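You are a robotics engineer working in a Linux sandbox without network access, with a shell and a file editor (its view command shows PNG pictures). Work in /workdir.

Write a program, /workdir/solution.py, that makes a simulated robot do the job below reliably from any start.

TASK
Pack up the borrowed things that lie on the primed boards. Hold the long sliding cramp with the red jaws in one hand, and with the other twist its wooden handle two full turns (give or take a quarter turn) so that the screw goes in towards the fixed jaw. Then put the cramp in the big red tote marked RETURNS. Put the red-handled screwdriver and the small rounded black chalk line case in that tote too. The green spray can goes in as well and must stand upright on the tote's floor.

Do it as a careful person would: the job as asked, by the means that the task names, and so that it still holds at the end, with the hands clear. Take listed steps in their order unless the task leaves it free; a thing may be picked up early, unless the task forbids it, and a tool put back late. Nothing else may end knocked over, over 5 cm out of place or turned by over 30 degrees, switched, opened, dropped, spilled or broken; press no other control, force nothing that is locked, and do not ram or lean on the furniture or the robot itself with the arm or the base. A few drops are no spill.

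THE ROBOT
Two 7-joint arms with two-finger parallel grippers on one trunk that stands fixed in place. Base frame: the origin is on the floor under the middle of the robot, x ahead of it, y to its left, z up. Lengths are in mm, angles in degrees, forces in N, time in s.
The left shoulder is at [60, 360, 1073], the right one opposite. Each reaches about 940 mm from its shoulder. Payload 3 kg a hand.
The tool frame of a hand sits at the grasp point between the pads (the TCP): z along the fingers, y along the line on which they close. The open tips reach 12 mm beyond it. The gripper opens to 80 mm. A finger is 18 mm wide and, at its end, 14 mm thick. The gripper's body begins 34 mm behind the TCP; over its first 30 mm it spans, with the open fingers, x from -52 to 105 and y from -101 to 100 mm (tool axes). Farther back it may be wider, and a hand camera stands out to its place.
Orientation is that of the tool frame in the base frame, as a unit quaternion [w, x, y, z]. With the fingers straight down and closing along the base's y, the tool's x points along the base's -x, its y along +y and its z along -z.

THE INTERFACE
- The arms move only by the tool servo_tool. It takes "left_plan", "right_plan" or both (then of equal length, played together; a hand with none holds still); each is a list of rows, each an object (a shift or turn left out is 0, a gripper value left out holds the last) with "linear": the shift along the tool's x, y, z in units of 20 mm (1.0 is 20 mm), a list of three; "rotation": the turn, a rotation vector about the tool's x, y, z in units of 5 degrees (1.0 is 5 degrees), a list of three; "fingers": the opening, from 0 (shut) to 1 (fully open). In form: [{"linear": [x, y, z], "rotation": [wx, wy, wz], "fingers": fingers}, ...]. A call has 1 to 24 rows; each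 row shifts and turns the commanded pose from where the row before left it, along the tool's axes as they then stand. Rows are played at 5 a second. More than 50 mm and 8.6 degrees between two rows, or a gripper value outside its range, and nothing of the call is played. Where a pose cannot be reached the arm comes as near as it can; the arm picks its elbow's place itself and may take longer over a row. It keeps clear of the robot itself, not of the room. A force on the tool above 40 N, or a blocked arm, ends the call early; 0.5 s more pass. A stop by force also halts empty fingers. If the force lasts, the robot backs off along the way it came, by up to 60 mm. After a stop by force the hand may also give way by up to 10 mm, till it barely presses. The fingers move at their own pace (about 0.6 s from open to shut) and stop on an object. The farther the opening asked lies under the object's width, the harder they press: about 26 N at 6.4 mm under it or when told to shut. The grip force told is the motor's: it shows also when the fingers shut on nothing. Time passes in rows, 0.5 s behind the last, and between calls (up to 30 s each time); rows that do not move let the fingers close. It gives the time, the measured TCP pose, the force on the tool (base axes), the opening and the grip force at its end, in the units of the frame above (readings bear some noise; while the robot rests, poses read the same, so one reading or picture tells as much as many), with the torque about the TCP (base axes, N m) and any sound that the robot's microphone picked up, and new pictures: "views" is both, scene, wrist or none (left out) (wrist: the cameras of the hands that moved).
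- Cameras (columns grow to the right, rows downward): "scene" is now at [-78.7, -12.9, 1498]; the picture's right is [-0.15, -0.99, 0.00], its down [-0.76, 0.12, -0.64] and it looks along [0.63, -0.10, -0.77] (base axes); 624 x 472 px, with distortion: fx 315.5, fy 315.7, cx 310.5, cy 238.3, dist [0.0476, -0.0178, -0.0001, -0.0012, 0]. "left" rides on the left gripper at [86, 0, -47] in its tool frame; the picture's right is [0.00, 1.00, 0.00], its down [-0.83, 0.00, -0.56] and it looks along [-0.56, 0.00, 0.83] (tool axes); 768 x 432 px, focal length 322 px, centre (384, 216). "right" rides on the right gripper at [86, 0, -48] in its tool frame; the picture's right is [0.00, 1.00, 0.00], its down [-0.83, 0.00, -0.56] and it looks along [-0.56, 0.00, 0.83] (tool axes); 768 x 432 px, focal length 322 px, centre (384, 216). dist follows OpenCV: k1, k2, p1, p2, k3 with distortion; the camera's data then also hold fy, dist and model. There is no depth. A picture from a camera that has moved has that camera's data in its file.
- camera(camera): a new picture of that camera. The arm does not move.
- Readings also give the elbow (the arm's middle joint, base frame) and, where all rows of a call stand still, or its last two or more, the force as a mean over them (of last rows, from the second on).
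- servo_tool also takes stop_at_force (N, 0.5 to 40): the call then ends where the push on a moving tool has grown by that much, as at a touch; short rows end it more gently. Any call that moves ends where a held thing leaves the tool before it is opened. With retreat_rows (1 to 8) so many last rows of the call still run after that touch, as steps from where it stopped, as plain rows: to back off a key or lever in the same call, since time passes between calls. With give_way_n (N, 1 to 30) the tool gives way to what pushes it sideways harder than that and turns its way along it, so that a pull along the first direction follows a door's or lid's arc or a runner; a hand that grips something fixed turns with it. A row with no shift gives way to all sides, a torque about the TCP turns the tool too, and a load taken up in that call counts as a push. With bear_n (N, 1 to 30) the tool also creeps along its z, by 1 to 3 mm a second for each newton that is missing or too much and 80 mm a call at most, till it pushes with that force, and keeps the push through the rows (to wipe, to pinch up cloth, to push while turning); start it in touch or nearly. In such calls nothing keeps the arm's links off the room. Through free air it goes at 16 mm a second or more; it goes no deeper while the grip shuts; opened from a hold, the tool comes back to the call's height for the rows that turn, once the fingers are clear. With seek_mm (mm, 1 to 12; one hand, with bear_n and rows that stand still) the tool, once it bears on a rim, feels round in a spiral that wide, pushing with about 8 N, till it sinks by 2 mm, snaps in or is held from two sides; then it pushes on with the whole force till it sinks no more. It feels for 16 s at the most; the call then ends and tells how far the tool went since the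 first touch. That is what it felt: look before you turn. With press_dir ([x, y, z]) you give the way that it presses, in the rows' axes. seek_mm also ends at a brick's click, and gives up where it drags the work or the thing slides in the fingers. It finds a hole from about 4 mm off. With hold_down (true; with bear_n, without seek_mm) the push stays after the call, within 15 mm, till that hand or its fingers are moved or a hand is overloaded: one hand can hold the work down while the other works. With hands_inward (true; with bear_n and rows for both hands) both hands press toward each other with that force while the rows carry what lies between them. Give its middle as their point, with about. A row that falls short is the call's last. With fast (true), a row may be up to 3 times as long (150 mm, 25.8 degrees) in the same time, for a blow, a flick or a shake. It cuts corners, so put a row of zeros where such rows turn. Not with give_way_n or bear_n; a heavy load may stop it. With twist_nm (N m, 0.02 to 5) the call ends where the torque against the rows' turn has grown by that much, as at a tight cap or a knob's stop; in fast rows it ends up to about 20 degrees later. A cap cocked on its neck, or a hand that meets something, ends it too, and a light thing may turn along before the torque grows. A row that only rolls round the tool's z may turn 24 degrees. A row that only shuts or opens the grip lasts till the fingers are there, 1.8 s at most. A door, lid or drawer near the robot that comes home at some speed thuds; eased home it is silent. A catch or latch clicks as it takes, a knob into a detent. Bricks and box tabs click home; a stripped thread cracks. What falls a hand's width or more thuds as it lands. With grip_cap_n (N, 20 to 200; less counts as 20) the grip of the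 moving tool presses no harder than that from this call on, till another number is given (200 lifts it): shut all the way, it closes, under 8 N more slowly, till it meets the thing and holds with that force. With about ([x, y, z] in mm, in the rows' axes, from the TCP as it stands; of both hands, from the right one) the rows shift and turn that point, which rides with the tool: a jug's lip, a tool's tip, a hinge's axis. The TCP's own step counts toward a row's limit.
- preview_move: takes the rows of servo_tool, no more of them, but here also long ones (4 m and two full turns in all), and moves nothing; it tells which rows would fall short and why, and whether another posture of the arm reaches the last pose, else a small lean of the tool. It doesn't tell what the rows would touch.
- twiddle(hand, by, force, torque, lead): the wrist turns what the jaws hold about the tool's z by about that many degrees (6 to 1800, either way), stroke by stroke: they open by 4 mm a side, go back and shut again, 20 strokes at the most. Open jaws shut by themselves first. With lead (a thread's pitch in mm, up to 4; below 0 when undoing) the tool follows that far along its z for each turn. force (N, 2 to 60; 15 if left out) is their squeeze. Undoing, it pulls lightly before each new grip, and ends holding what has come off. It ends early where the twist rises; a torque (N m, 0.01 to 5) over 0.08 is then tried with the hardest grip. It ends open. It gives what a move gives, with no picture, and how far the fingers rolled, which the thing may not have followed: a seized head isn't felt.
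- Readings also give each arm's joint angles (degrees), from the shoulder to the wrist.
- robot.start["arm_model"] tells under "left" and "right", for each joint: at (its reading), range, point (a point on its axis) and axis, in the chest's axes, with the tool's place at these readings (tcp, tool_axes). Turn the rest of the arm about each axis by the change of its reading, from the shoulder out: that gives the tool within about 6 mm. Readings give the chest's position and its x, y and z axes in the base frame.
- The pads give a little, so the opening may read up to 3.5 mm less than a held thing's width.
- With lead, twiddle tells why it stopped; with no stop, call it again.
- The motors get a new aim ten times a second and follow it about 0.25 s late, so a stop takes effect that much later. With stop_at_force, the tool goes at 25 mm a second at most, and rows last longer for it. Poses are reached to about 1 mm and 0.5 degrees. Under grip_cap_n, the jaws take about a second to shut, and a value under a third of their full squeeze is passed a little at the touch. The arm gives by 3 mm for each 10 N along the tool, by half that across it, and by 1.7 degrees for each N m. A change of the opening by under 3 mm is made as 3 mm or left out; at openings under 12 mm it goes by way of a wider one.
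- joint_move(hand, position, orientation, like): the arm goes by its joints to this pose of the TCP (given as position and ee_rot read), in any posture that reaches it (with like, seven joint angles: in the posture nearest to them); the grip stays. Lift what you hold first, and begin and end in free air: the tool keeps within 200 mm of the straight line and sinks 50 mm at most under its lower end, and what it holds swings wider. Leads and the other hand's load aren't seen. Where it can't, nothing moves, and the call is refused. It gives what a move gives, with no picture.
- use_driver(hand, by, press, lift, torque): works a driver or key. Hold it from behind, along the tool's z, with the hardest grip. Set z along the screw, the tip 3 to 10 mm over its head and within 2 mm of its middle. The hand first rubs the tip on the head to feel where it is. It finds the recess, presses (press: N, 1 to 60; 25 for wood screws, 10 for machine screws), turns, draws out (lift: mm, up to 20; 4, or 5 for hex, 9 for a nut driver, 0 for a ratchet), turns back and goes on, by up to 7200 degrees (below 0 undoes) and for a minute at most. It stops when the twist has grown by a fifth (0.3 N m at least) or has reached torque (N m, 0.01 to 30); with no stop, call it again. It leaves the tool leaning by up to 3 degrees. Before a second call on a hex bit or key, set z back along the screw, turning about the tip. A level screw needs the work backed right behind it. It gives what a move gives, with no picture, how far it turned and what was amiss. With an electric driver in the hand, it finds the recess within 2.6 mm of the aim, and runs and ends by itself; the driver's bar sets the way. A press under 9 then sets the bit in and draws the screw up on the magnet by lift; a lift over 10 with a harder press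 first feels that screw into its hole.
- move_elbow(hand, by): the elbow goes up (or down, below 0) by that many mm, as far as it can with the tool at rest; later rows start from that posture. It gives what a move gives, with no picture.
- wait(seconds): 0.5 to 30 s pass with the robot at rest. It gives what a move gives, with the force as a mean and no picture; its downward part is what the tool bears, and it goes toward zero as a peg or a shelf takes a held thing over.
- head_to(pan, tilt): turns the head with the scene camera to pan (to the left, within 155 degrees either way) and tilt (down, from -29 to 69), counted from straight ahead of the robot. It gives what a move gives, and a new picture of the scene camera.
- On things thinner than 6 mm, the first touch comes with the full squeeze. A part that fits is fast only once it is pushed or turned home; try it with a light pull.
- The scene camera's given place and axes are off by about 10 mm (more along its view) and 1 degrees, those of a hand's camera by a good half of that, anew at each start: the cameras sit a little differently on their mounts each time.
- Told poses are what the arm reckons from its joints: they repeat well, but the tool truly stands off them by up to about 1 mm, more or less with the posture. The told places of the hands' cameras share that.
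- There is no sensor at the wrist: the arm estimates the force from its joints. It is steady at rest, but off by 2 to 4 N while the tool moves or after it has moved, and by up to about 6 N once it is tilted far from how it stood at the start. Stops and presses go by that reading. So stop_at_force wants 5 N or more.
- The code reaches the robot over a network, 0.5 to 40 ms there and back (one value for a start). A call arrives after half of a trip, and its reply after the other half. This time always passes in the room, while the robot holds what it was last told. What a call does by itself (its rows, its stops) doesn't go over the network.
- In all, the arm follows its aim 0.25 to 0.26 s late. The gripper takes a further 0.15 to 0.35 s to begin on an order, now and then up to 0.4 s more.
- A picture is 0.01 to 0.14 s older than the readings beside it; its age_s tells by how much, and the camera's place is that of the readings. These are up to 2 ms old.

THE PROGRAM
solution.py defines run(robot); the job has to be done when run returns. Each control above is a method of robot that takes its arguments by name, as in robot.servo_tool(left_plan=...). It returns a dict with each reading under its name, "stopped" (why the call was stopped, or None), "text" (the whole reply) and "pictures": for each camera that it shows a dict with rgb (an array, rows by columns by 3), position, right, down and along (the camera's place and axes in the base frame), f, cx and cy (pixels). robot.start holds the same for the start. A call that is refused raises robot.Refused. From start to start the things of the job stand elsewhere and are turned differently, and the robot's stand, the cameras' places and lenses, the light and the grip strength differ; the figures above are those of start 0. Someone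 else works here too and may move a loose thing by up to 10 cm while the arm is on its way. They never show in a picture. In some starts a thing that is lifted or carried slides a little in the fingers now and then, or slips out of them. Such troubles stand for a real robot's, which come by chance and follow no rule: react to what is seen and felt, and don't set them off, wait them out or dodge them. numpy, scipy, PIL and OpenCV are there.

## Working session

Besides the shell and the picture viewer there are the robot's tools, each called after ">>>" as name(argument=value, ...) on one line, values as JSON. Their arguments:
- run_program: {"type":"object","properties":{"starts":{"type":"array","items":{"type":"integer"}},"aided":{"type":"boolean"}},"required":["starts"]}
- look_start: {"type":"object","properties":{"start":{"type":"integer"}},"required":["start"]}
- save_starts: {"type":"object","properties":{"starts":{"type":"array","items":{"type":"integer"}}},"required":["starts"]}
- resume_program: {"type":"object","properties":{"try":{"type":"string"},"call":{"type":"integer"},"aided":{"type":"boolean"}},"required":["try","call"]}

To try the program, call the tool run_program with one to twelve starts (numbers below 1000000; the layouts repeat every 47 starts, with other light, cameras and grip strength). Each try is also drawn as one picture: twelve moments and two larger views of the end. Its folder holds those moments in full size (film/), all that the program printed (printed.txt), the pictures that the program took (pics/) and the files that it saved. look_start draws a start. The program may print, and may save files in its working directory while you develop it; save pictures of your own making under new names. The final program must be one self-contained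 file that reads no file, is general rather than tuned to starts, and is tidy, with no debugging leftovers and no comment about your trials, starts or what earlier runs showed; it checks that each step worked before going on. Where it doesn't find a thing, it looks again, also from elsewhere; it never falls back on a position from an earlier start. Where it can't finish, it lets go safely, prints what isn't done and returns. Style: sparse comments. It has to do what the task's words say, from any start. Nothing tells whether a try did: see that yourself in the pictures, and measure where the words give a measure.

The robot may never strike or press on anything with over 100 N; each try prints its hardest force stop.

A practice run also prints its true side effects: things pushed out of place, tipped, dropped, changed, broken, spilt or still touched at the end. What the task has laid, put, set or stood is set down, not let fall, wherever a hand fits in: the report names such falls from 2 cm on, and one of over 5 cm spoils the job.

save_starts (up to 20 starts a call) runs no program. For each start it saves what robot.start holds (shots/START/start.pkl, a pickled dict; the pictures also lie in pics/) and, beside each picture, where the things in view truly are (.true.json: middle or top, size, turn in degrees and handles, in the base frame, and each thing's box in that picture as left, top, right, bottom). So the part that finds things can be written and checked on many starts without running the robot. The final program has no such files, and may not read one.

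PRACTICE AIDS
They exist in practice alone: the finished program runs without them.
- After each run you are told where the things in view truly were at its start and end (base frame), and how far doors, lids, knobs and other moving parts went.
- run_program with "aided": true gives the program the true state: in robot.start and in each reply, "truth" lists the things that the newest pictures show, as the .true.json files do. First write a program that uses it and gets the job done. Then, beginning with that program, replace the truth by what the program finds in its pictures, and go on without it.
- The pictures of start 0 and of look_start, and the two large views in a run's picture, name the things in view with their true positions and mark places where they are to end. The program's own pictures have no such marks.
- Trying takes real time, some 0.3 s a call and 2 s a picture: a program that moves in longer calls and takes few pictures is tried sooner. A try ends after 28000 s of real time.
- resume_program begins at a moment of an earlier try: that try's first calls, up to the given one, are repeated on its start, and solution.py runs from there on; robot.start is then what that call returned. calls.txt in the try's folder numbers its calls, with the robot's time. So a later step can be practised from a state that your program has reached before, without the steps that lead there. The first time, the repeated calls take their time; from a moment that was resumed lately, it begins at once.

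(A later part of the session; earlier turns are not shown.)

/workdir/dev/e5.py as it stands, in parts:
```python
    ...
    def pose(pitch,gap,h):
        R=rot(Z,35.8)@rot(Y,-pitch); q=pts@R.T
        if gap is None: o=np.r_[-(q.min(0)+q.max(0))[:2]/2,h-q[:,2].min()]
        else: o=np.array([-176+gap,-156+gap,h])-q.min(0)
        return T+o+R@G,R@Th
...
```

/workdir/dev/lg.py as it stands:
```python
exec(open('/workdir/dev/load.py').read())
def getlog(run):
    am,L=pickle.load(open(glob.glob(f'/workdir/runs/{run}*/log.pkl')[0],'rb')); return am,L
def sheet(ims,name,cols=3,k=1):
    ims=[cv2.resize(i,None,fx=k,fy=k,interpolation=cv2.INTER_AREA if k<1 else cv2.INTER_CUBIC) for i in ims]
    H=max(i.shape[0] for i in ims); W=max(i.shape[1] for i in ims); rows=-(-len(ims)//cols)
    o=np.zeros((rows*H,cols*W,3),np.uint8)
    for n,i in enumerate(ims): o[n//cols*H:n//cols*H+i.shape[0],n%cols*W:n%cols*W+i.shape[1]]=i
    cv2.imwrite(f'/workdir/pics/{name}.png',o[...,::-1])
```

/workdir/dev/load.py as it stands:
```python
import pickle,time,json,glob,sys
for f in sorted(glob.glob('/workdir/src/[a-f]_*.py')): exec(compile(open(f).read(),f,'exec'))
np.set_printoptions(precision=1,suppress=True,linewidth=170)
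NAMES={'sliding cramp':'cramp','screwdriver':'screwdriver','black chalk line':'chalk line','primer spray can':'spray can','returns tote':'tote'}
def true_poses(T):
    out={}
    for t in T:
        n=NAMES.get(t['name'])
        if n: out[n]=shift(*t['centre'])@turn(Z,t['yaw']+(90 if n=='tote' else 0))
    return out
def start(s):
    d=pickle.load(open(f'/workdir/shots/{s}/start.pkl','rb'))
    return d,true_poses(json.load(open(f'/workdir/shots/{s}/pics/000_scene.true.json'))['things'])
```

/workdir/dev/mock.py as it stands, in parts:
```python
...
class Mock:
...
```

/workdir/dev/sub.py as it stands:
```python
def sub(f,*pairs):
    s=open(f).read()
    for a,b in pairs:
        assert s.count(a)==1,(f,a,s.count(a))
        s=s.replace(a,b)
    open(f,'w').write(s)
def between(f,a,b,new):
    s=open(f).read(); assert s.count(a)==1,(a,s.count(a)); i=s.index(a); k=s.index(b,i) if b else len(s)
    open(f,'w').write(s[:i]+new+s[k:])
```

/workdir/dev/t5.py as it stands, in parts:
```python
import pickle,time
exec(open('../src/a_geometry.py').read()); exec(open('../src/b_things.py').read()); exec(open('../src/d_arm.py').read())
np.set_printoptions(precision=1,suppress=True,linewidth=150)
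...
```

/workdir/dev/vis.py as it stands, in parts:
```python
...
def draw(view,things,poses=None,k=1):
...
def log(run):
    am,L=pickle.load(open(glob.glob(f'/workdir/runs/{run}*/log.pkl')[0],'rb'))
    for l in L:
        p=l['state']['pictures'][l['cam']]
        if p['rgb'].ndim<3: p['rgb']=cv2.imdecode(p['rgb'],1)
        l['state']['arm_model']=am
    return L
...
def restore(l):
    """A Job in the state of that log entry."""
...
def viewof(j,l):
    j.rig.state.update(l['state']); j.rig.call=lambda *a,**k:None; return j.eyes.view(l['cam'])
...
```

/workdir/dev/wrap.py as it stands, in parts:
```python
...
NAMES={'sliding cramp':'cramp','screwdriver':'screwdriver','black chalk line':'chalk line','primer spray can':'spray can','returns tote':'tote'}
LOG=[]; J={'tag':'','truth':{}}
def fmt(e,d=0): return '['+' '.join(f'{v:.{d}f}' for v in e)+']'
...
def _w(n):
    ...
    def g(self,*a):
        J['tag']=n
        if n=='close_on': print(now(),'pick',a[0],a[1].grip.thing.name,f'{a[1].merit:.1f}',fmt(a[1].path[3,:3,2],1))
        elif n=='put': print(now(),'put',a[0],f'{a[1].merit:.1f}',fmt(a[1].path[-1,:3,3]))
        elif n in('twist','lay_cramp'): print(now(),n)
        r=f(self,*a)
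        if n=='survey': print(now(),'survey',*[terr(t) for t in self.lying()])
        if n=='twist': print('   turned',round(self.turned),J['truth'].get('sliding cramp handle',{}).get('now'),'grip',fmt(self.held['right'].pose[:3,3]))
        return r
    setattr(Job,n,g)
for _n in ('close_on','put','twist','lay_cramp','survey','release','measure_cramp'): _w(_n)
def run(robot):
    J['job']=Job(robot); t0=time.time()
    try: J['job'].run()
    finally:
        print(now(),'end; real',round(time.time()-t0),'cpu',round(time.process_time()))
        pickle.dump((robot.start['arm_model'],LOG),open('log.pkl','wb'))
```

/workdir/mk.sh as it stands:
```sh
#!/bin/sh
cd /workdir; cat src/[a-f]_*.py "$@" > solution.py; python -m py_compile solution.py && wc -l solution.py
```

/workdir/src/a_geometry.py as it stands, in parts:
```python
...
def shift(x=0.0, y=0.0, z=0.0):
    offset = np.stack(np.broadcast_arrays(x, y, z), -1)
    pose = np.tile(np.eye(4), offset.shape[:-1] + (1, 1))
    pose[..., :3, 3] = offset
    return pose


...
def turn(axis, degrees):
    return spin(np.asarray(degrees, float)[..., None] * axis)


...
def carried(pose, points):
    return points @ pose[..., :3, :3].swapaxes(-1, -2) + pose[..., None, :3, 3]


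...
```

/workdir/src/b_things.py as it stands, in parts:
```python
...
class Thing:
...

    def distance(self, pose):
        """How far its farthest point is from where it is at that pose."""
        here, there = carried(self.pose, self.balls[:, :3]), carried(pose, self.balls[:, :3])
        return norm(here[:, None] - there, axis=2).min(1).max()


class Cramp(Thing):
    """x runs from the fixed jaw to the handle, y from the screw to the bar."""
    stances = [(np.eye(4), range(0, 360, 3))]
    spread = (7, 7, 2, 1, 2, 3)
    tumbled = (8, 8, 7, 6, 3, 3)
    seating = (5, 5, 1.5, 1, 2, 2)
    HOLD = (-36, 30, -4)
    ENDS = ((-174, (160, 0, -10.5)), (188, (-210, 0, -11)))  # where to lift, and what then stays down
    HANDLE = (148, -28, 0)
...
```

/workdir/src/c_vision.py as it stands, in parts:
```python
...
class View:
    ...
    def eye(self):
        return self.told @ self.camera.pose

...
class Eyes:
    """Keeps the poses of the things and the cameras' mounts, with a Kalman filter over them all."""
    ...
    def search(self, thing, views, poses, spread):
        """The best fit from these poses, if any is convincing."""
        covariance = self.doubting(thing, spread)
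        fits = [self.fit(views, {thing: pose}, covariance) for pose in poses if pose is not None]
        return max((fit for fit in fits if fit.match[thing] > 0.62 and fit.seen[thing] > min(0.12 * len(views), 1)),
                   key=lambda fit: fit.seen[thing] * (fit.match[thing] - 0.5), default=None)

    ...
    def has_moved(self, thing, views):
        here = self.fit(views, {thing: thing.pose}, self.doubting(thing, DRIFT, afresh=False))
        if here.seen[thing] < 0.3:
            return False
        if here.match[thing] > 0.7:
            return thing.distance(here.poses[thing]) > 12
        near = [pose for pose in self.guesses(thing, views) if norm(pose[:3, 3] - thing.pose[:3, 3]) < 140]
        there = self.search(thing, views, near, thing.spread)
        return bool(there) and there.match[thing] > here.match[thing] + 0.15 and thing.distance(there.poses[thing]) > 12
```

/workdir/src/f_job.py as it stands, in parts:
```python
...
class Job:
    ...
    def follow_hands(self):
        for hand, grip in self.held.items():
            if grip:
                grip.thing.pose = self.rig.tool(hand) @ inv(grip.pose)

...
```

View /workdir/pics/f.png

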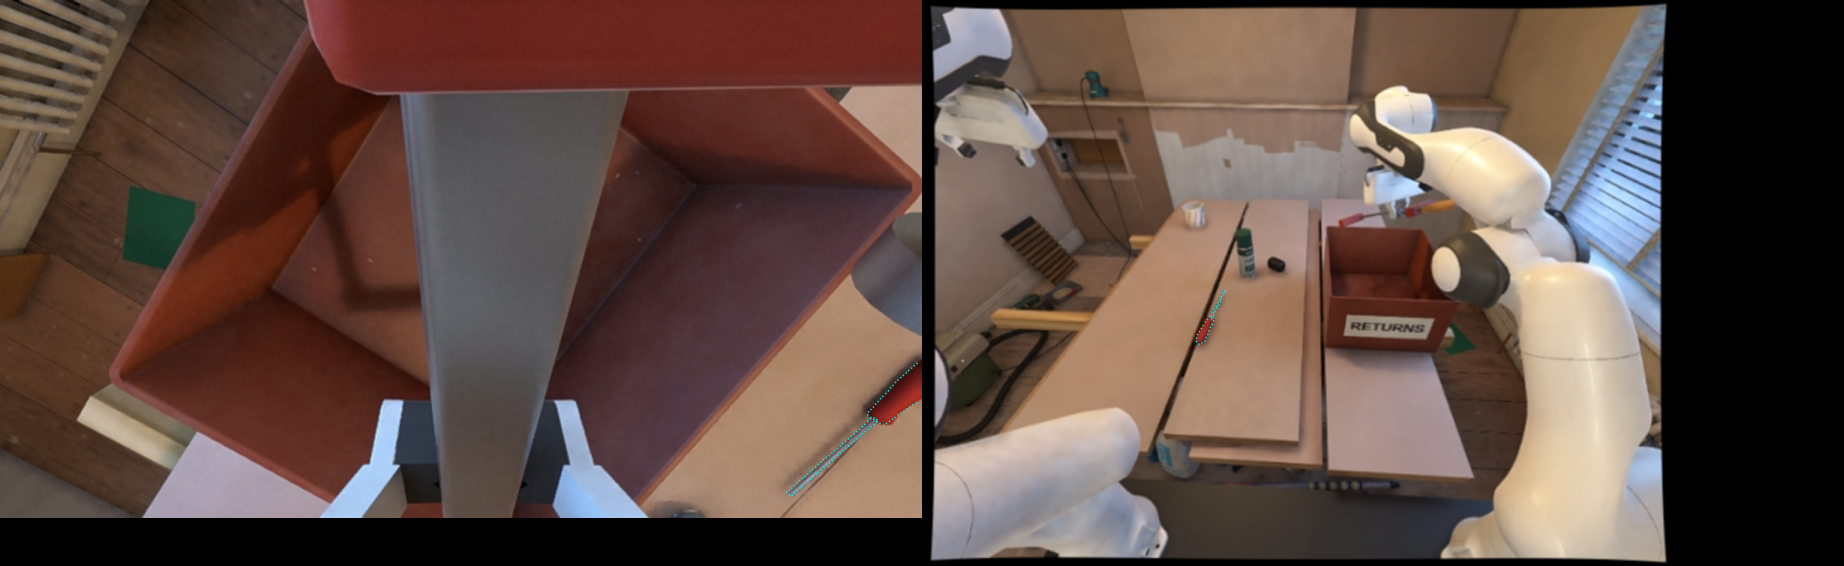

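```bash
cd /workdir; export OMP_NUM_THREADS=1 OPENBLAS_NUM_THREADS=1; python - <<'E'
exec(open('dev/sub.py').read())
between('src/b_things.py',"    def distance(self, pose):","class Cramp",'''    def distance(self, pose):
        """How far its coloured parts are from where they are at that pose."""
        points = np.vstack([part.core for part in self.coloured])
        return norm(carried(self.pose, points)[:, None] - carried(pose, points), axis=2).min(1).max()


''')
sub('src/c_vision.py',("self.search(thing, views, near, thing.spread)","self.search(thing, views, [thing.pose, *near], thing.spread)"))
E
cat > dev/t10.py <<'E'
exec(open('/workdir/dev/load.py').read())
for T in (Tote,Cramp,Screwdriver,ChalkLine,Can):
    t=T(); t.pose=np.eye(4); print(t.name,np.vstack([p.core for p in t.coloured]).round().tolist()[:12],[round(t.distance(m)) for m in (turn(Z,180),turn(Z,30),turn(Y,90),turn(Y,10),turn(X,90),shift(15),shift(0,15),shift(40))])
E
python dev/t10.py
```

```text
tote [[-170.0, -150.0, -80.0], [-170.0, -150.0, -0.0], [-170.0, -150.0, 79.0], [-170.0, 0.0, -80.0], [-170.0, 0.0, -0.0], [-170.0, 0.0, 79.0], [-170.0, 150.0, -80.0], [-170.0, 150.0, -0.0], [-170.0, 150.0, 79.0], [0.0, -150.0, -80.0], [0.0, -150.0, -0.0], [0.0, -150.0, 79.0]] [0, 97, 121, 33, 100, 15, 15, 40]
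cramp [[103.0, -28.0, 0.0], [131.0, -28.0, 0.0], [158.0, -28.0, 0.0], [-200.0, -30.0, 0.0], [-200.0, 0.0, 0.0], [-200.0, 30.0, 0.0], [60.0, -30.0, 0.0], [60.0, 0.0, 0.0], [60.0, 30.0, 0.0]] [121, 105, 209, 35, 40, 15, 15, 40]
screwdriver [[-105.0, 0.0, 0.0], [-68.0, 0.0, 0.0], [-30.0, 0.0, 0.0]] [135, 54, 109, 18, 0, 15, 15, 40]
chalk line [[-22.0, 0.0, -2.0], [-22.0, 0.0, 0.0], [-22.0, 0.0, 2.0], [0.0, 0.0, -2.0], [0.0, 0.0, 0.0], [0.0, 0.0, 2.0], [22.0, 0.0, -2.0], [22.0, 0.0, 0.0], [22.0, 0.0, 2.0]] [0, 11, 20, 4, 2, 15, 15, 40]
spray can [[-8.0, -8.0, 20.0], [-8.0, -8.0, 49.0], [-8.0, -8.0, 78.0], [-8.0, 0.0, 20.0], [-8.0, 0.0, 49.0], [-8.0, 0.0, 78.0], [-8.0, 8.0, 20.0], [-8.0, 8.0, 49.0], [-8.0, 8.0, 78.0], [0.0, -8.0, 20.0], [0.0, -8.0, 49.0], [0.0, -8.0, 78.0]] [0, 4, 75, 14, 75, 15, 15, 40]
```

```bash
cd /workdir; python - <<'E'
exec(open('dev/sub.py').read())
sub('dev/wrap.py',("LOG=[]; J=","TEXT=[]; _print=print\ndef print(*a): TEXT.append(' '.join(map(str,a)))\nLOG=[]; J="),
("""        pickle.dump(""","""        open('log.txt','w').write('\\n'.join(TEXT)+'\\n'); _print(sum(t.startswith('Setb') for t in TEXT),'setbacks',*[t for t in TEXT if t.startswith('Not')])
        pickle.dump("""),
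("elif n in('twist','lay_cramp'): print","elif n in('twist','lay_cramp','stand_can_up','make_room'): print"),
("'release','measure_cramp')","'release','measure_cramp','stand_can_up','make_room')"))
E
./mk.sh dev/wrap.py; cat > dev/m3.py <<'E'
exec(open('/workdir/dev/load.py').read()); exec(open('/workdir/dev/mock.py').read())
m=Mock(int(sys.argv[1])); 
class F: seen=match=type('D',(),{'__getitem__':lambda s,k:1.0})()
Eyes.fit=lambda *a:F
def loc(self,things,views,t):
    for t in things: t.pose=m.T[t.name].copy()
Eyes.locate=loc; Eyes.keep=lambda *a:0; Eyes.has_moved=lambda *a:False; Eyes.guesses=lambda self,t,v:[m.T[t.name]]
exec(open('/workdir/dev/wrap.py').read()); import os; os.chdir('/tmp'); run(m); _print('\n'.join(TEXT[-8:]))
E
OMP_NUM_THREADS=1 python dev/m3.py 18
```

```text
1570 solution.py
0 setbacks
   #34 chalk s1.0 m1.00 d[0 -0 0 -0 -0 0] e[0 -0 -0]
248 pick right spray can 1.1 [0.7 0.2 -0.6]
   #36 spray s1.0 m1.00 d[0 0 0 0 0 0] e[0 0 0]
   #37 spray s1.0 m1.00 d[0 0 0 0 0 0] e[0 0 0]
263 put right 6.0 [568 -200 979]
   #39 spray s1.0 m1.00 d[-0 0 0 0 0 0] e[0 0 0]
   #40 spray s1.0 m1.00 d[0 0 0 0 -0 -0] e[0 0 0]
293 end; real 41 cpu 42
```

>>> run_program(starts=[47,63,72,53,58,75,77,84], aided=true)

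```text
start 47: the program ran to its end; ended at 1061 s after 550 calls; force stops 0; side effects: sill can tipped; sill can was dropped, not set down; primer spray can was let fall 23 cm into its place; picture: runs/021_start47/film.png
truly, at the start (base frame, mm): sliding cramp middle [401.0, 233.0, 823.0], turned 172.0 degrees; sliding cramp handle middle [275.0, 278.0, 823.0], turned to 0.0 degrees (shut 0.0, open 2880.0); returns tote middle [680.0, -210.0, 912.0], turned -90.0 degrees; screwdriver middle [665.0, 154.0, 825.0], turned 102.0 degrees; black chalk line middle [839.0, 47.0, 834.0], turned 171.0 degrees; primer spray can middle [786.0, 210.0, 902.0], turned -129.0 degrees; tote top [680.0, -210.0, 816.0], turned -90.0 degrees
truly, at the end (base frame, mm): sliding cramp middle [661.0, -211.0, 870.0], turned -144.0 degrees; sliding cramp handle middle [545.0, -259.0, 896.0], turned to 721.5 degrees (shut 0.0, open 2880.0); returns tote middle [679.0, -211.0, 912.0], turned -90.0 degrees; screwdriver middle [730.0, -267.0, 828.0], turned -153.0 degrees; black chalk line middle [711.0, -103.0, 836.0], turned 129.0 degrees; primer spray can middle [620.0, -152.0, 844.0], turned -131.0 degrees
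truly, parts that move: sliding cramp handle turns from 0 (shut) to 2880 (open) degrees: 0 at the start, 0 to 721.5 on the way, 721.5 at the end; sliding cramp jaw slides from 0 (shut) to 205 (open) mm: 0 at the start, 0 to 1.7 on the way, 1.7 at the end; sliding cramp pad slides from 0 (shut) to 16 (open) mm: 0 at the start, 0 to 4 on the way, 4 at the end
19 setbacks Not done: the spray can is not packed as asked.

start 63: the program ran to its end; ended at 432 s after 220 calls; force stops 0; side effects: none; picture: runs/021_start63/film.png
truly, at the start (base frame, mm): sliding cramp middle [379.0, 196.0, 823.0], turned 40.0 degrees; sliding cramp handle middle [496.0, 259.0, 823.0], turned to 0.0 degrees (shut 0.0, open 2880.0); returns tote middle [680.0, -210.0, 912.0], turned -90.0 degrees; screwdriver middle [717.0, 285.0, 825.0], turned 161.0 degrees; black chalk line middle [712.0, 163.0, 834.0], turned -119.0 degrees; primer spray can middle [847.0, 154.0, 902.0], turned 156.0 degrees; tote top [680.0, -210.0, 816.0], turned -90.0 degrees
truly, at the end (base frame, mm): sliding cramp middle [661.0, -213.0, 870.0], turned -144.0 degrees; sliding cramp handle middle [546.0, -262.0, 896.0], turned to 736.4 degrees (shut 0.0, open 2880.0); returns tote middle [679.0, -213.0, 912.0], turned -90.0 degrees; screwdriver middle [727.0, -269.0, 828.0], turned -154.0 degrees; black chalk line middle [708.0, -103.0, 838.0], turned -113.0 degrees; primer spray can middle [654.0, -171.0, 906.0], turned 109.0 degrees; tote top [679.0, -213.0, 816.0], turned -90.0 degrees
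truly, parts that move: sliding cramp handle turns from 0 (shut) to 2880 (open) degrees: 0 at the start, 0 to 736.5 on the way, 736.4 at the end; sliding cramp pad slides from 0 (shut) to 16 (open) mm: 0 at the start, 0 to 4.1 on the way, 4.1 at the end; sliding cramp jaw slides from 0 (shut) to 205 (open) mm: 0 at the start, 0 to 1.3 on the way, 1.3 at the end
0 setbacks

start 72: the program ran to its end; ended at 1086 s after 576 calls; force stops 0; side effects: none; picture: runs/021_start72/film.png
truly, at the start (base frame, mm): sliding cramp middle [450.0, 121.0, 821.0], turned -90.0 degrees; sliding cramp handle middle [422.0, -10.0, 826.0], turned to 0.0 degrees (shut 0.0, open 2880.0); returns tote middle [730.0, -260.0, 912.0], turned -90.0 degrees; screwdriver middle [582.0, 192.0, 824.0], turned -74.0 degrees; black chalk line middle [819.0, 142.0, 834.0], turned 157.0 degrees; primer spray can middle [680.0, 23.0, 902.0], turned 119.0 degrees; tote top [730.0, -260.0, 816.0], turned -90.0 degrees
truly, at the end (base frame, mm): sliding cramp middle [749.0, -258.0, 870.0], turned 36.0 degrees; sliding cramp handle middle [864.0, -210.0, 896.0], turned to 731.2 degrees (shut 0.0, open 2880.0); returns tote middle [731.0, -258.0, 912.0], turned -90.0 degrees; screwdriver middle [634.0, 99.0, 824.0], turned -2.0 degrees; black chalk line middle [774.0, -349.0, 838.0], turned 112.0 degrees; primer spray can middle [687.0, -182.0, 906.0], turned 162.0 degrees; tote top [731.0, -258.0, 816.0], turned -90.0 degrees
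truly, parts that move: sliding cramp handle turns from 0 (shut) to 2880 (open) degrees: 0 at the start, 0 to 731.3 on the way, 731.2 at the end; sliding cramp jaw slides from 0 (shut) to 205 (open) mm: -0 at the start, -0 to 2.2 on the way, 2.2 at the end; sliding cramp pad slides from 0 (shut) to 16 (open) mm: 0 at the start, 0 to 4.1 on the way, 4.1 at the end
1 setbacks Not done: the screwdriver is not packed as asked.

start 53: the program ran to its end; ended at 453 s after 234 calls; force stops 0; side effects: none; picture: runs/021_start53/film.png
truly, at the start (base frame, mm): sliding cramp middle [353.0, 174.0, 823.0], turned 56.0 degrees; sliding cramp handle middle [449.0, 266.0, 823.0], turned to 0.0 degrees (shut 0.0, open 2880.0); returns tote middle [680.0, -210.0, 912.0], turned -90.0 degrees; screwdriver middle [561.0, 166.0, 825.0], turned -96.0 degrees; black chalk line middle [840.0, 136.0, 834.0], turned 164.0 degrees; primer spray can middle [702.0, 199.0, 902.0], turned 50.0 degrees; tote top [680.0, -210.0, 816.0], turned -90.0 degrees
truly, at the end (base frame, mm): sliding cramp middle [662.0, -213.0, 870.0], turned -144.0 degrees; sliding cramp handle middle [546.0, -262.0, 896.0], turned to 703.9 degrees (shut 0.0, open 2880.0); returns tote middle [680.0, -213.0, 912.0], turned -90.0 degrees; screwdriver middle [729.0, -279.0, 828.0], turned -161.0 degrees; black chalk line middle [733.0, -134.0, 838.0], turned -53.0 degrees; primer spray can middle [615.0, -130.0, 906.0], turned 11.0 degrees
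truly, parts that move: sliding cramp handle turns from 0 (shut) to 2880 (open) degrees: 0 at the start, 0 to 703.9 on the way, 703.9 at the end; sliding cramp jaw slides from 0 (shut) to 205 (open) mm: 0 at the start, 0 to 1.2 on the way, 1.2 at the end; sliding cramp pad slides from 0 (shut) to 16 (open) mm: 0 at the start, 0 to 3.9 on the way, 3.9 at the end
0 setbacks

start 58: the program ran to its end; ended at 925 s after 458 calls; force stops 0; side effects: none; picture: runs/021_start58/film.png
truly, at the start (base frame, mm): sliding cramp middle [365.0, 67.0, 823.0], turned 120.0 degrees; sliding cramp handle middle [325.0, 195.0, 823.0], turned to 0.0 degrees (shut 0.0, open 2880.0); returns tote middle [680.0, -310.0, 912.0], turned -90.0 degrees; screwdriver middle [690.0, 100.0, 825.0], turned 90.0 degrees; black chalk line middle [874.0, 12.0, 834.0], turned 69.0 degrees; primer spray can middle [759.0, 149.0, 902.0], turned 101.0 degrees; tote top [680.0, -310.0, 816.0], turned -90.0 degrees
truly, at the end (base frame, mm): sliding cramp middle [699.0, -311.0, 870.0], turned 36.0 degrees; sliding cramp handle middle [814.0, -263.0, 896.0], turned to 728.5 degrees (shut 0.0, open 2880.0); returns tote middle [681.0, -311.0, 912.0], turned -90.0 degrees; screwdriver middle [772.0, -361.0, 828.0], turned 53.0 degrees; black chalk line middle [581.0, -227.0, 838.0], turned -46.0 degrees; primer spray can middle [666.0, -386.0, 906.0], turned -46.0 degrees; tote top [681.0, -311.0, 816.0], turned -90.0 degrees
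truly, parts that move: sliding cramp handle turns from 0 (shut) to 2880 (open) degrees: 0 at the start, 0 to 728.5 on the way, 728.5 at the end; sliding cramp jaw slides from 0 (shut) to 205 (open) mm: 0 at the start, 0 to 1.9 on the way, 1.9 at the end; sliding cramp pad slides from 0 (shut) to 16 (open) mm: 0 at the start, 0 to 4 on the way, 4 at the end
6 setbacks

start 75: the program ran to its end; ended at 1168 s after 568 calls; force stops 0; side effects: none; picture: runs/021_start75/film.png
truly, at the start (base frame, mm): sliding cramp middle [400.0, 371.0, 821.0], turned -90.0 degrees; sliding cramp handle middle [372.0, 241.0, 826.0], turned to 0.0 degrees (shut 0.0, open 2880.0); returns tote middle [680.0, -10.0, 912.0], turned -90.0 degrees; screwdriver middle [607.0, 420.0, 825.0], turned 14.0 degrees; black chalk line middle [627.0, 336.0, 834.0], turned -11.0 degrees; primer spray can middle [950.0, 270.0, 902.0], turned 31.0 degrees; tote top [680.0, -10.0, 816.0], turned -90.0 degrees
truly, at the end (base frame, mm): sliding cramp middle [400.0, 370.0, 821.0], turned -90.0 degrees; sliding cramp handle middle [372.0, 239.0, 826.0], turned to 0.0 degrees (shut 0.0, open 2880.0); returns tote middle [680.0, -10.0, 912.0], turned -90.0 degrees; screwdriver middle [656.0, -35.0, 828.0], turned -136.0 degrees; black chalk line middle [597.0, 75.0, 838.0], turned -53.0 degrees; primer spray can middle [784.0, -25.0, 906.0], turned 47.0 degrees; tote top [680.0, -10.0, 816.0], turned -90.0 degrees
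truly, parts that move: sliding cramp handle turns from 0 (shut) to 2880 (open) degrees: 0 at the start, 0 to 0 on the way, 0 at the end; sliding cramp jaw slides from 0 (shut) to 205 (open) mm: -0 at the start, -0 to -0 on the way, -0 at the end; sliding cramp pad slides from 0 (shut) to 16 (open) mm: 0 at the start, 0 to 0 on the way, 0 at the end
15 setbacks Not done: the handle has been turned by only 0 degrees. Not done: the cramp is not packed as asked.

start 77: the program ran to its end; ended at 1162 s after 621 calls; force stops 0; side effects: none; picture: runs/021_start77/film.png
truly, at the start (base frame, mm): sliding cramp middle [406.0, 123.0, 823.0], turned 52.0 degrees; sliding cramp handle middle [508.0, 209.0, 823.0], turned to 0.0 degrees (shut 0.0, open 2880.0); returns tote middle [730.0, -260.0, 912.0], turned -90.0 degrees; screwdriver middle [722.0, 139.0, 825.0], turned 177.0 degrees; black chalk line middle [816.0, 23.0, 834.0], turned -128.0 degrees; primer spray can middle [803.0, 219.0, 902.0], turned -72.0 degrees; tote top [730.0, -260.0, 816.0], turned -90.0 degrees; sliding cramp jaw middle [443.0, 171.0, 823.0], slid to 0.0 (shut 0.0, open 205.0)
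truly, at the end (base frame, mm): sliding cramp middle [747.0, -262.0, 870.0], turned 36.0 degrees; sliding cramp handle middle [861.0, -214.0, 896.0], turned to 726.0 degrees (shut 0.0, open 2880.0); returns tote middle [729.0, -262.0, 912.0], turned -90.0 degrees; screwdriver middle [551.0, 91.0, 824.0], turned 110.0 degrees; black chalk line middle [621.0, -181.0, 838.0], turned 135.0 degrees; primer spray can middle [724.0, -337.0, 906.0], turned 50.0 degrees; tote top [729.0, -262.0, 816.0], turned -90.0 degrees
truly, parts that move: sliding cramp handle turns from 0 (shut) to 2880 (open) degrees: 0 at the start, 0 to 726.1 on the way, 726 at the end; sliding cramp jaw slides from 0 (shut) to 205 (open) mm: 0 at the start, 0 to 2.6 on the way, 2.6 at the end; sliding cramp pad slides from 0 (shut) to 16 (open) mm: 0 at the start, 0 to 4 on the way, 4 at the end
2 setbacks Not done: the screwdriver is not packed as asked.

start 84: the program ran to its end; ended at 1359 s after 639 calls; force stops 0; side effects: none; picture: runs/021_start84/film.png
truly, at the start (base frame, mm): sliding cramp middle [400.0, 221.0, 821.0], turned -90.0 degrees; sliding cramp handle middle [372.0, 90.0, 826.0], turned to 0.0 degrees (shut 0.0, open 2880.0); returns tote middle [680.0, -160.0, 912.0], turned -90.0 degrees; screwdriver middle [615.0, 161.0, 824.0], turned -95.0 degrees; black chalk line middle [886.0, 204.0, 834.0], turned 78.0 degrees; primer spray can middle [731.0, 291.0, 902.0], turned -174.0 degrees; tote top [680.0, -160.0, 816.0], turned -90.0 degrees
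truly, at the end (base frame, mm): sliding cramp middle [376.0, 121.0, 823.0], turned 110.0 degrees; sliding cramp handle middle [360.0, 249.0, 823.0], turned to 730.5 degrees (shut 0.0, open 2880.0); returns tote middle [680.0, -160.0, 912.0], turned -90.0 degrees; screwdriver middle [670.0, -155.0, 828.0], turned -1.0 degrees; black chalk line middle [724.0, -97.0, 838.0], turned 179.0 degrees; primer spray can middle [706.0, -237.0, 906.0], turned -38.0 degrees; tote top [680.0, -160.0, 816.0], turned -90.0 degrees
truly, parts that move: sliding cramp handle turns from 0 (shut) to 2880 (open) degrees: 0 at the start, 0 to 730.5 on the way, 730.5 at the end; sliding cramp jaw slides from 0 (shut) to 205 (open) mm: -0 at the start, -0 to 0.2 on the way, 0.1 at the end; sliding cramp pad slides from 0 (shut) to 16 (open) mm: 0 at the start, 0 to 4.1 on the way, 4.1 at the end
13 setbacks Not done: the cramp is not packed as asked.
```

```bash
cd /workdir; cut -c1-150 runs/021_start47/log.txt | head -120
```

```text
28 survey [1 -0 0] [-0 -0 -1] [1 1 -0] [1 -0 -0] [1 0 -0]
28 pick right cramp 3.6 [0.2 -0.0 -1.0]
   #9 cramp s0.5 m0.80 d[-1 1 -0 -0 -0 0] e[0 -1 -1]
   #10 cramp s0.4 m0.79 d[-0 -0 -0 -0 0 -0] e[0 -0 -1]
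68 twist
   #13 cramp s1.7 m0.57 d[1 0 -3 0 0 -0] e[-1 0 -0]t43
   #16 cramp s1.7 m0.60 d[0 0 -1 0 0 0] e[-0 0 0]t43
   turned 720 721.5 grip [-36 30 6]
162 lay_cramp
   #18 cramp s0.2 m0.41 d[-1 0 0 0 -1 0] e[0 0 -0]t30
   touch [708 -214 869]
   #19 cramp s0.5 m0.80 d[-2 1 -0 -0 -3 -0] e[2 0 -2]t12
208 pick right screwdriver 1.7 [-0.0 0.0 -1.0]
   #21 screw s0.7 m0.75 d[1 -4 -0 -0 -0 1] e[-0 0 0]t23
   #22 screw s0.7 m0.77 d[0 -1 -0 -0 -0 -0] e[0 0 0]t23
231 put right 5.2 [775 -245 829]
   #24 screw s0.7 m0.68 d[3 0 5 -0 2 0] e[-5 -4 5]t23
   touch [776 -243 830]
   #25 screw s0.7 m0.93 d[-4 0 -0 0 -3 -0] e[-1 -1 8]t23
268 pick left chalk line 0.8 [0.2 -0.1 -1.0]
   #27 chalk s1.0 m0.89 d[0 0 0 0 -0 0] e[1 0 -0]
   #28 chalk s1.0 m0.81 d[0 1 -0 0 0 1] e[1 1 -0]
289 servo_tool stopped in row 5 (left hand): the held thing left the tool; the commanded pose is now the measured o
Setback: the chalk line slipped out of the fingers.
329 survey [2 1 -0] [1 -0 -0] [0 0 -0]
329 pick right chalk line -0.4 [0.7 -0.2 -0.6]
   #35 chalk s1.0 m0.99 d[1 0 0 0 0 0] e[2 -1 0]
   #36 chalk s1.0 m1.00 d[0 -0 -0 -0 -0 -0] e[2 -1 0]
   touch [829 44 836]
358 put right 2.1 [696 -101 837]
358 joint_move was refused: it found no way there; nothing moved
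367 joint_move stopped (right hand): the held thing left the tool; the commanded pose is now the measured one
Setback: the chalk line slipped out of the fingers.
394 survey [2 1 0] [0 -0 2]t90 [1 0 -0]
394 pick right chalk line 2.0 [-0.0 0.0 -1.0]
Setback: the tote is no longer where it was.
446 survey [2 1 -0] [0 0 2]t90 [1 0 -0]
446 pick right chalk line 2.0 [-0.0 0.0 -1.0]
   #50 chalk s1.0 m0.44 d[-1 0 -0 0 0 0] e[-0 -1 1]t90
   #51 chalk s1.0 m0.48 d[1 -1 0 0 -0 -0] e[0 -1 2]t90
469 servo_tool stopped in row 4 (right hand): the held thing left the tool; the commanded pose is now the measured 
Setback: the chalk line slipped out of the fingers.
506 survey [2 0 0] [-0 -1 2]t90 [0 -0 -0]
506 pick right chalk line 1.7 [-0.0 0.0 -1.0]
   #58 chalk UNSEEN s1.0 m0.00 d[0 0 0 -0 -0 0] e[-56 12 2]t90
Setback: the chalk line is not where it was expected.
561 survey [2 1 0] [-1 -0 2]t90 [1 0 -0]
561 pick right chalk line 2.0 [-0.0 -0.0 -1.0]
   #65 chalk s1.0 m0.57 d[3 1 -0 -0 -0 -1] e[1 -3 2]t90
   #66 chalk s1.0 m0.50 d[1 0 -0 0 -0 -0] e[1 -4 2]t90
588 put right 5.8 [704 -124 832]
   #68 chalk s0.5 m0.83 d[3 1 6 0 -1 1] e[5 -7 8]t90
   touch [702 -122 833]
   #69 chalk s1.0 m0.69 d[-3 -0 1 0 1 -0] e[3 -5 9]t90
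614 pick right spray can 0.8 [0.5 0.6 -0.6]
   #71 spray s1.0 m0.91 d[2 1 -0 -0 0 0] e[2 1 -1]
   #72 spray s1.0 m0.87 d[-0 -0 0 -0 -0 0] e[2 0 -1]
639 servo_tool stopped in row 5 (right hand): the held thing left the tool; the commanded pose is now the measured 
Setback: the spray can slipped out of the fingers.
666 survey [2 1 0] [0 0 -0]
666 pick right spray can 0.9 [0.5 0.6 -0.6]
   #79 spray s1.0 m0.81 d[2 -1 -0 -0 0 0] e[2 0 -0]
   #80 spray s1.0 m0.90 d[0 -0 0 -0 0 0] e[2 0 -0]
696 put right 5.8 [569 -149 979]
   #82 tote UNSEEN s0.0 m0.00 d[0 -0 0 -0 -0 -0] e[2 1 0]
   #82 spray s0.6 m0.82 d[1 -0 1 0 1 -0] e[1 1 29]t2
   touch [572 -149 1008]
Setback: the spray can met something on its way down.
736 survey [1 2 0]
736 put right 4.9 [581 -141 978]
   #88 tote UNSEEN s0.0 m0.00 d[-0 -0 0 0 0 0] e[1 2 0]
   #88 spray s0.6 m0.83 d[0 0 -0 0 0 -0] e[0 2 29]t2
   touch [579 -142 1008]
Setback: the spray can met something on its way down.
770 survey [1 3 0]
770 put right 4.9 [566 -151 979]
   #94 tote UNSEEN s0.0 m0.00 d[0 0 0 -0 0 0] e[1 3 0]
   #94 spray s0.6 m0.81 d[-0 -0 1 0 -1 -0] e[0 1 29]t2
   touch [564 -150 1007]
Setback: the spray can met something on its way down.
804 survey [1 3 1]
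804 put right 4.9 [571 -146 978]
   #100 tote UNSEEN s0.0 m0.00 d[0 0 0 -0 0 0] e[1 3 1]
   #100 spray s0.6 m0.84 d[1 0 -0 0 1 -0] e[0 1 29]t2
811 servo_tool stopped in row 11 (right hand): the held thing left the tool; the commanded pose is now the measured
Setback: the spray can slipped out of the fingers.
843 survey [1 1 0] [77 -66 -2]t90
843 stand_can_up
Setback: there is no way to stand the spray can up.
873 survey [0 0 0] [76 -66 -0]t90
873 stand_can_up
Setback: there is no way to stand the spray can up.
899 survey [1 -0 0] [3 -1 -6]t90
899 stand_can_up
Setback: there is no way to stand the spray can up.
926 survey [1 0 0] [3 -0 -3]t90
926 stand_can_up
Setback: there is no way to stand the spray can up.
952 survey [1 0 0] [2 -0 -1]t90
952 stand_can_up
Setback: there is no way to stand the spray can up.
977 survey [1 0 0] [3 -1 -4]t90
977 stand_can_up
Setback: there is no way to stand the spray can up.
1004 survey [0 0 0] [2 -0 -1]t90
1004 stand_can_up
Setback: there is no way to stand the spray can up.
1032 survey [0 0 0] [2 -1 -2]t90
1032 stand_can_up
Setback: there is no way to stand the spray can up.
1061 survey [1 0 0] [3 -0 -2]t90
1061 stand_can_up
Setback: there is no way to stand the spray can up.
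Not done: the spray can is not packed as asked.
1061 end; real 2175 cpu 180
```

```bash
cd /workdir; export OMP_NUM_THREADS=1 OPENBLAS_NUM_THREADS=1; cat > dev/show.py <<'E'
exec(open('/workdir/dev/vis.py').read())
L=log(sys.argv[1]); ims=[]
for i in map(int,sys.argv[3:]):
    l=L[i]; j,N=restore(l); v=viewof(j,l); j.follow_hands(); ims.append(draw(v,list(N.values()),None,2)); print(i,l['cam'],l['tag'],l['state']['t'],l['state']['right_width'],l['state']['left_width'])
sheet(ims,'f',int(sys.argv[2]),min(1,1.25/int(sys.argv[2])))
E
python dev/show.py 021_start47 2 79 80 81 82
```

```text
79 scene close_on 682.8 80.0 80.0
80 right close_on 686.0 80.0 80.0
81 right put 703.6 52.0 80.0
82 scene put 703.6 52.0 80.0
```

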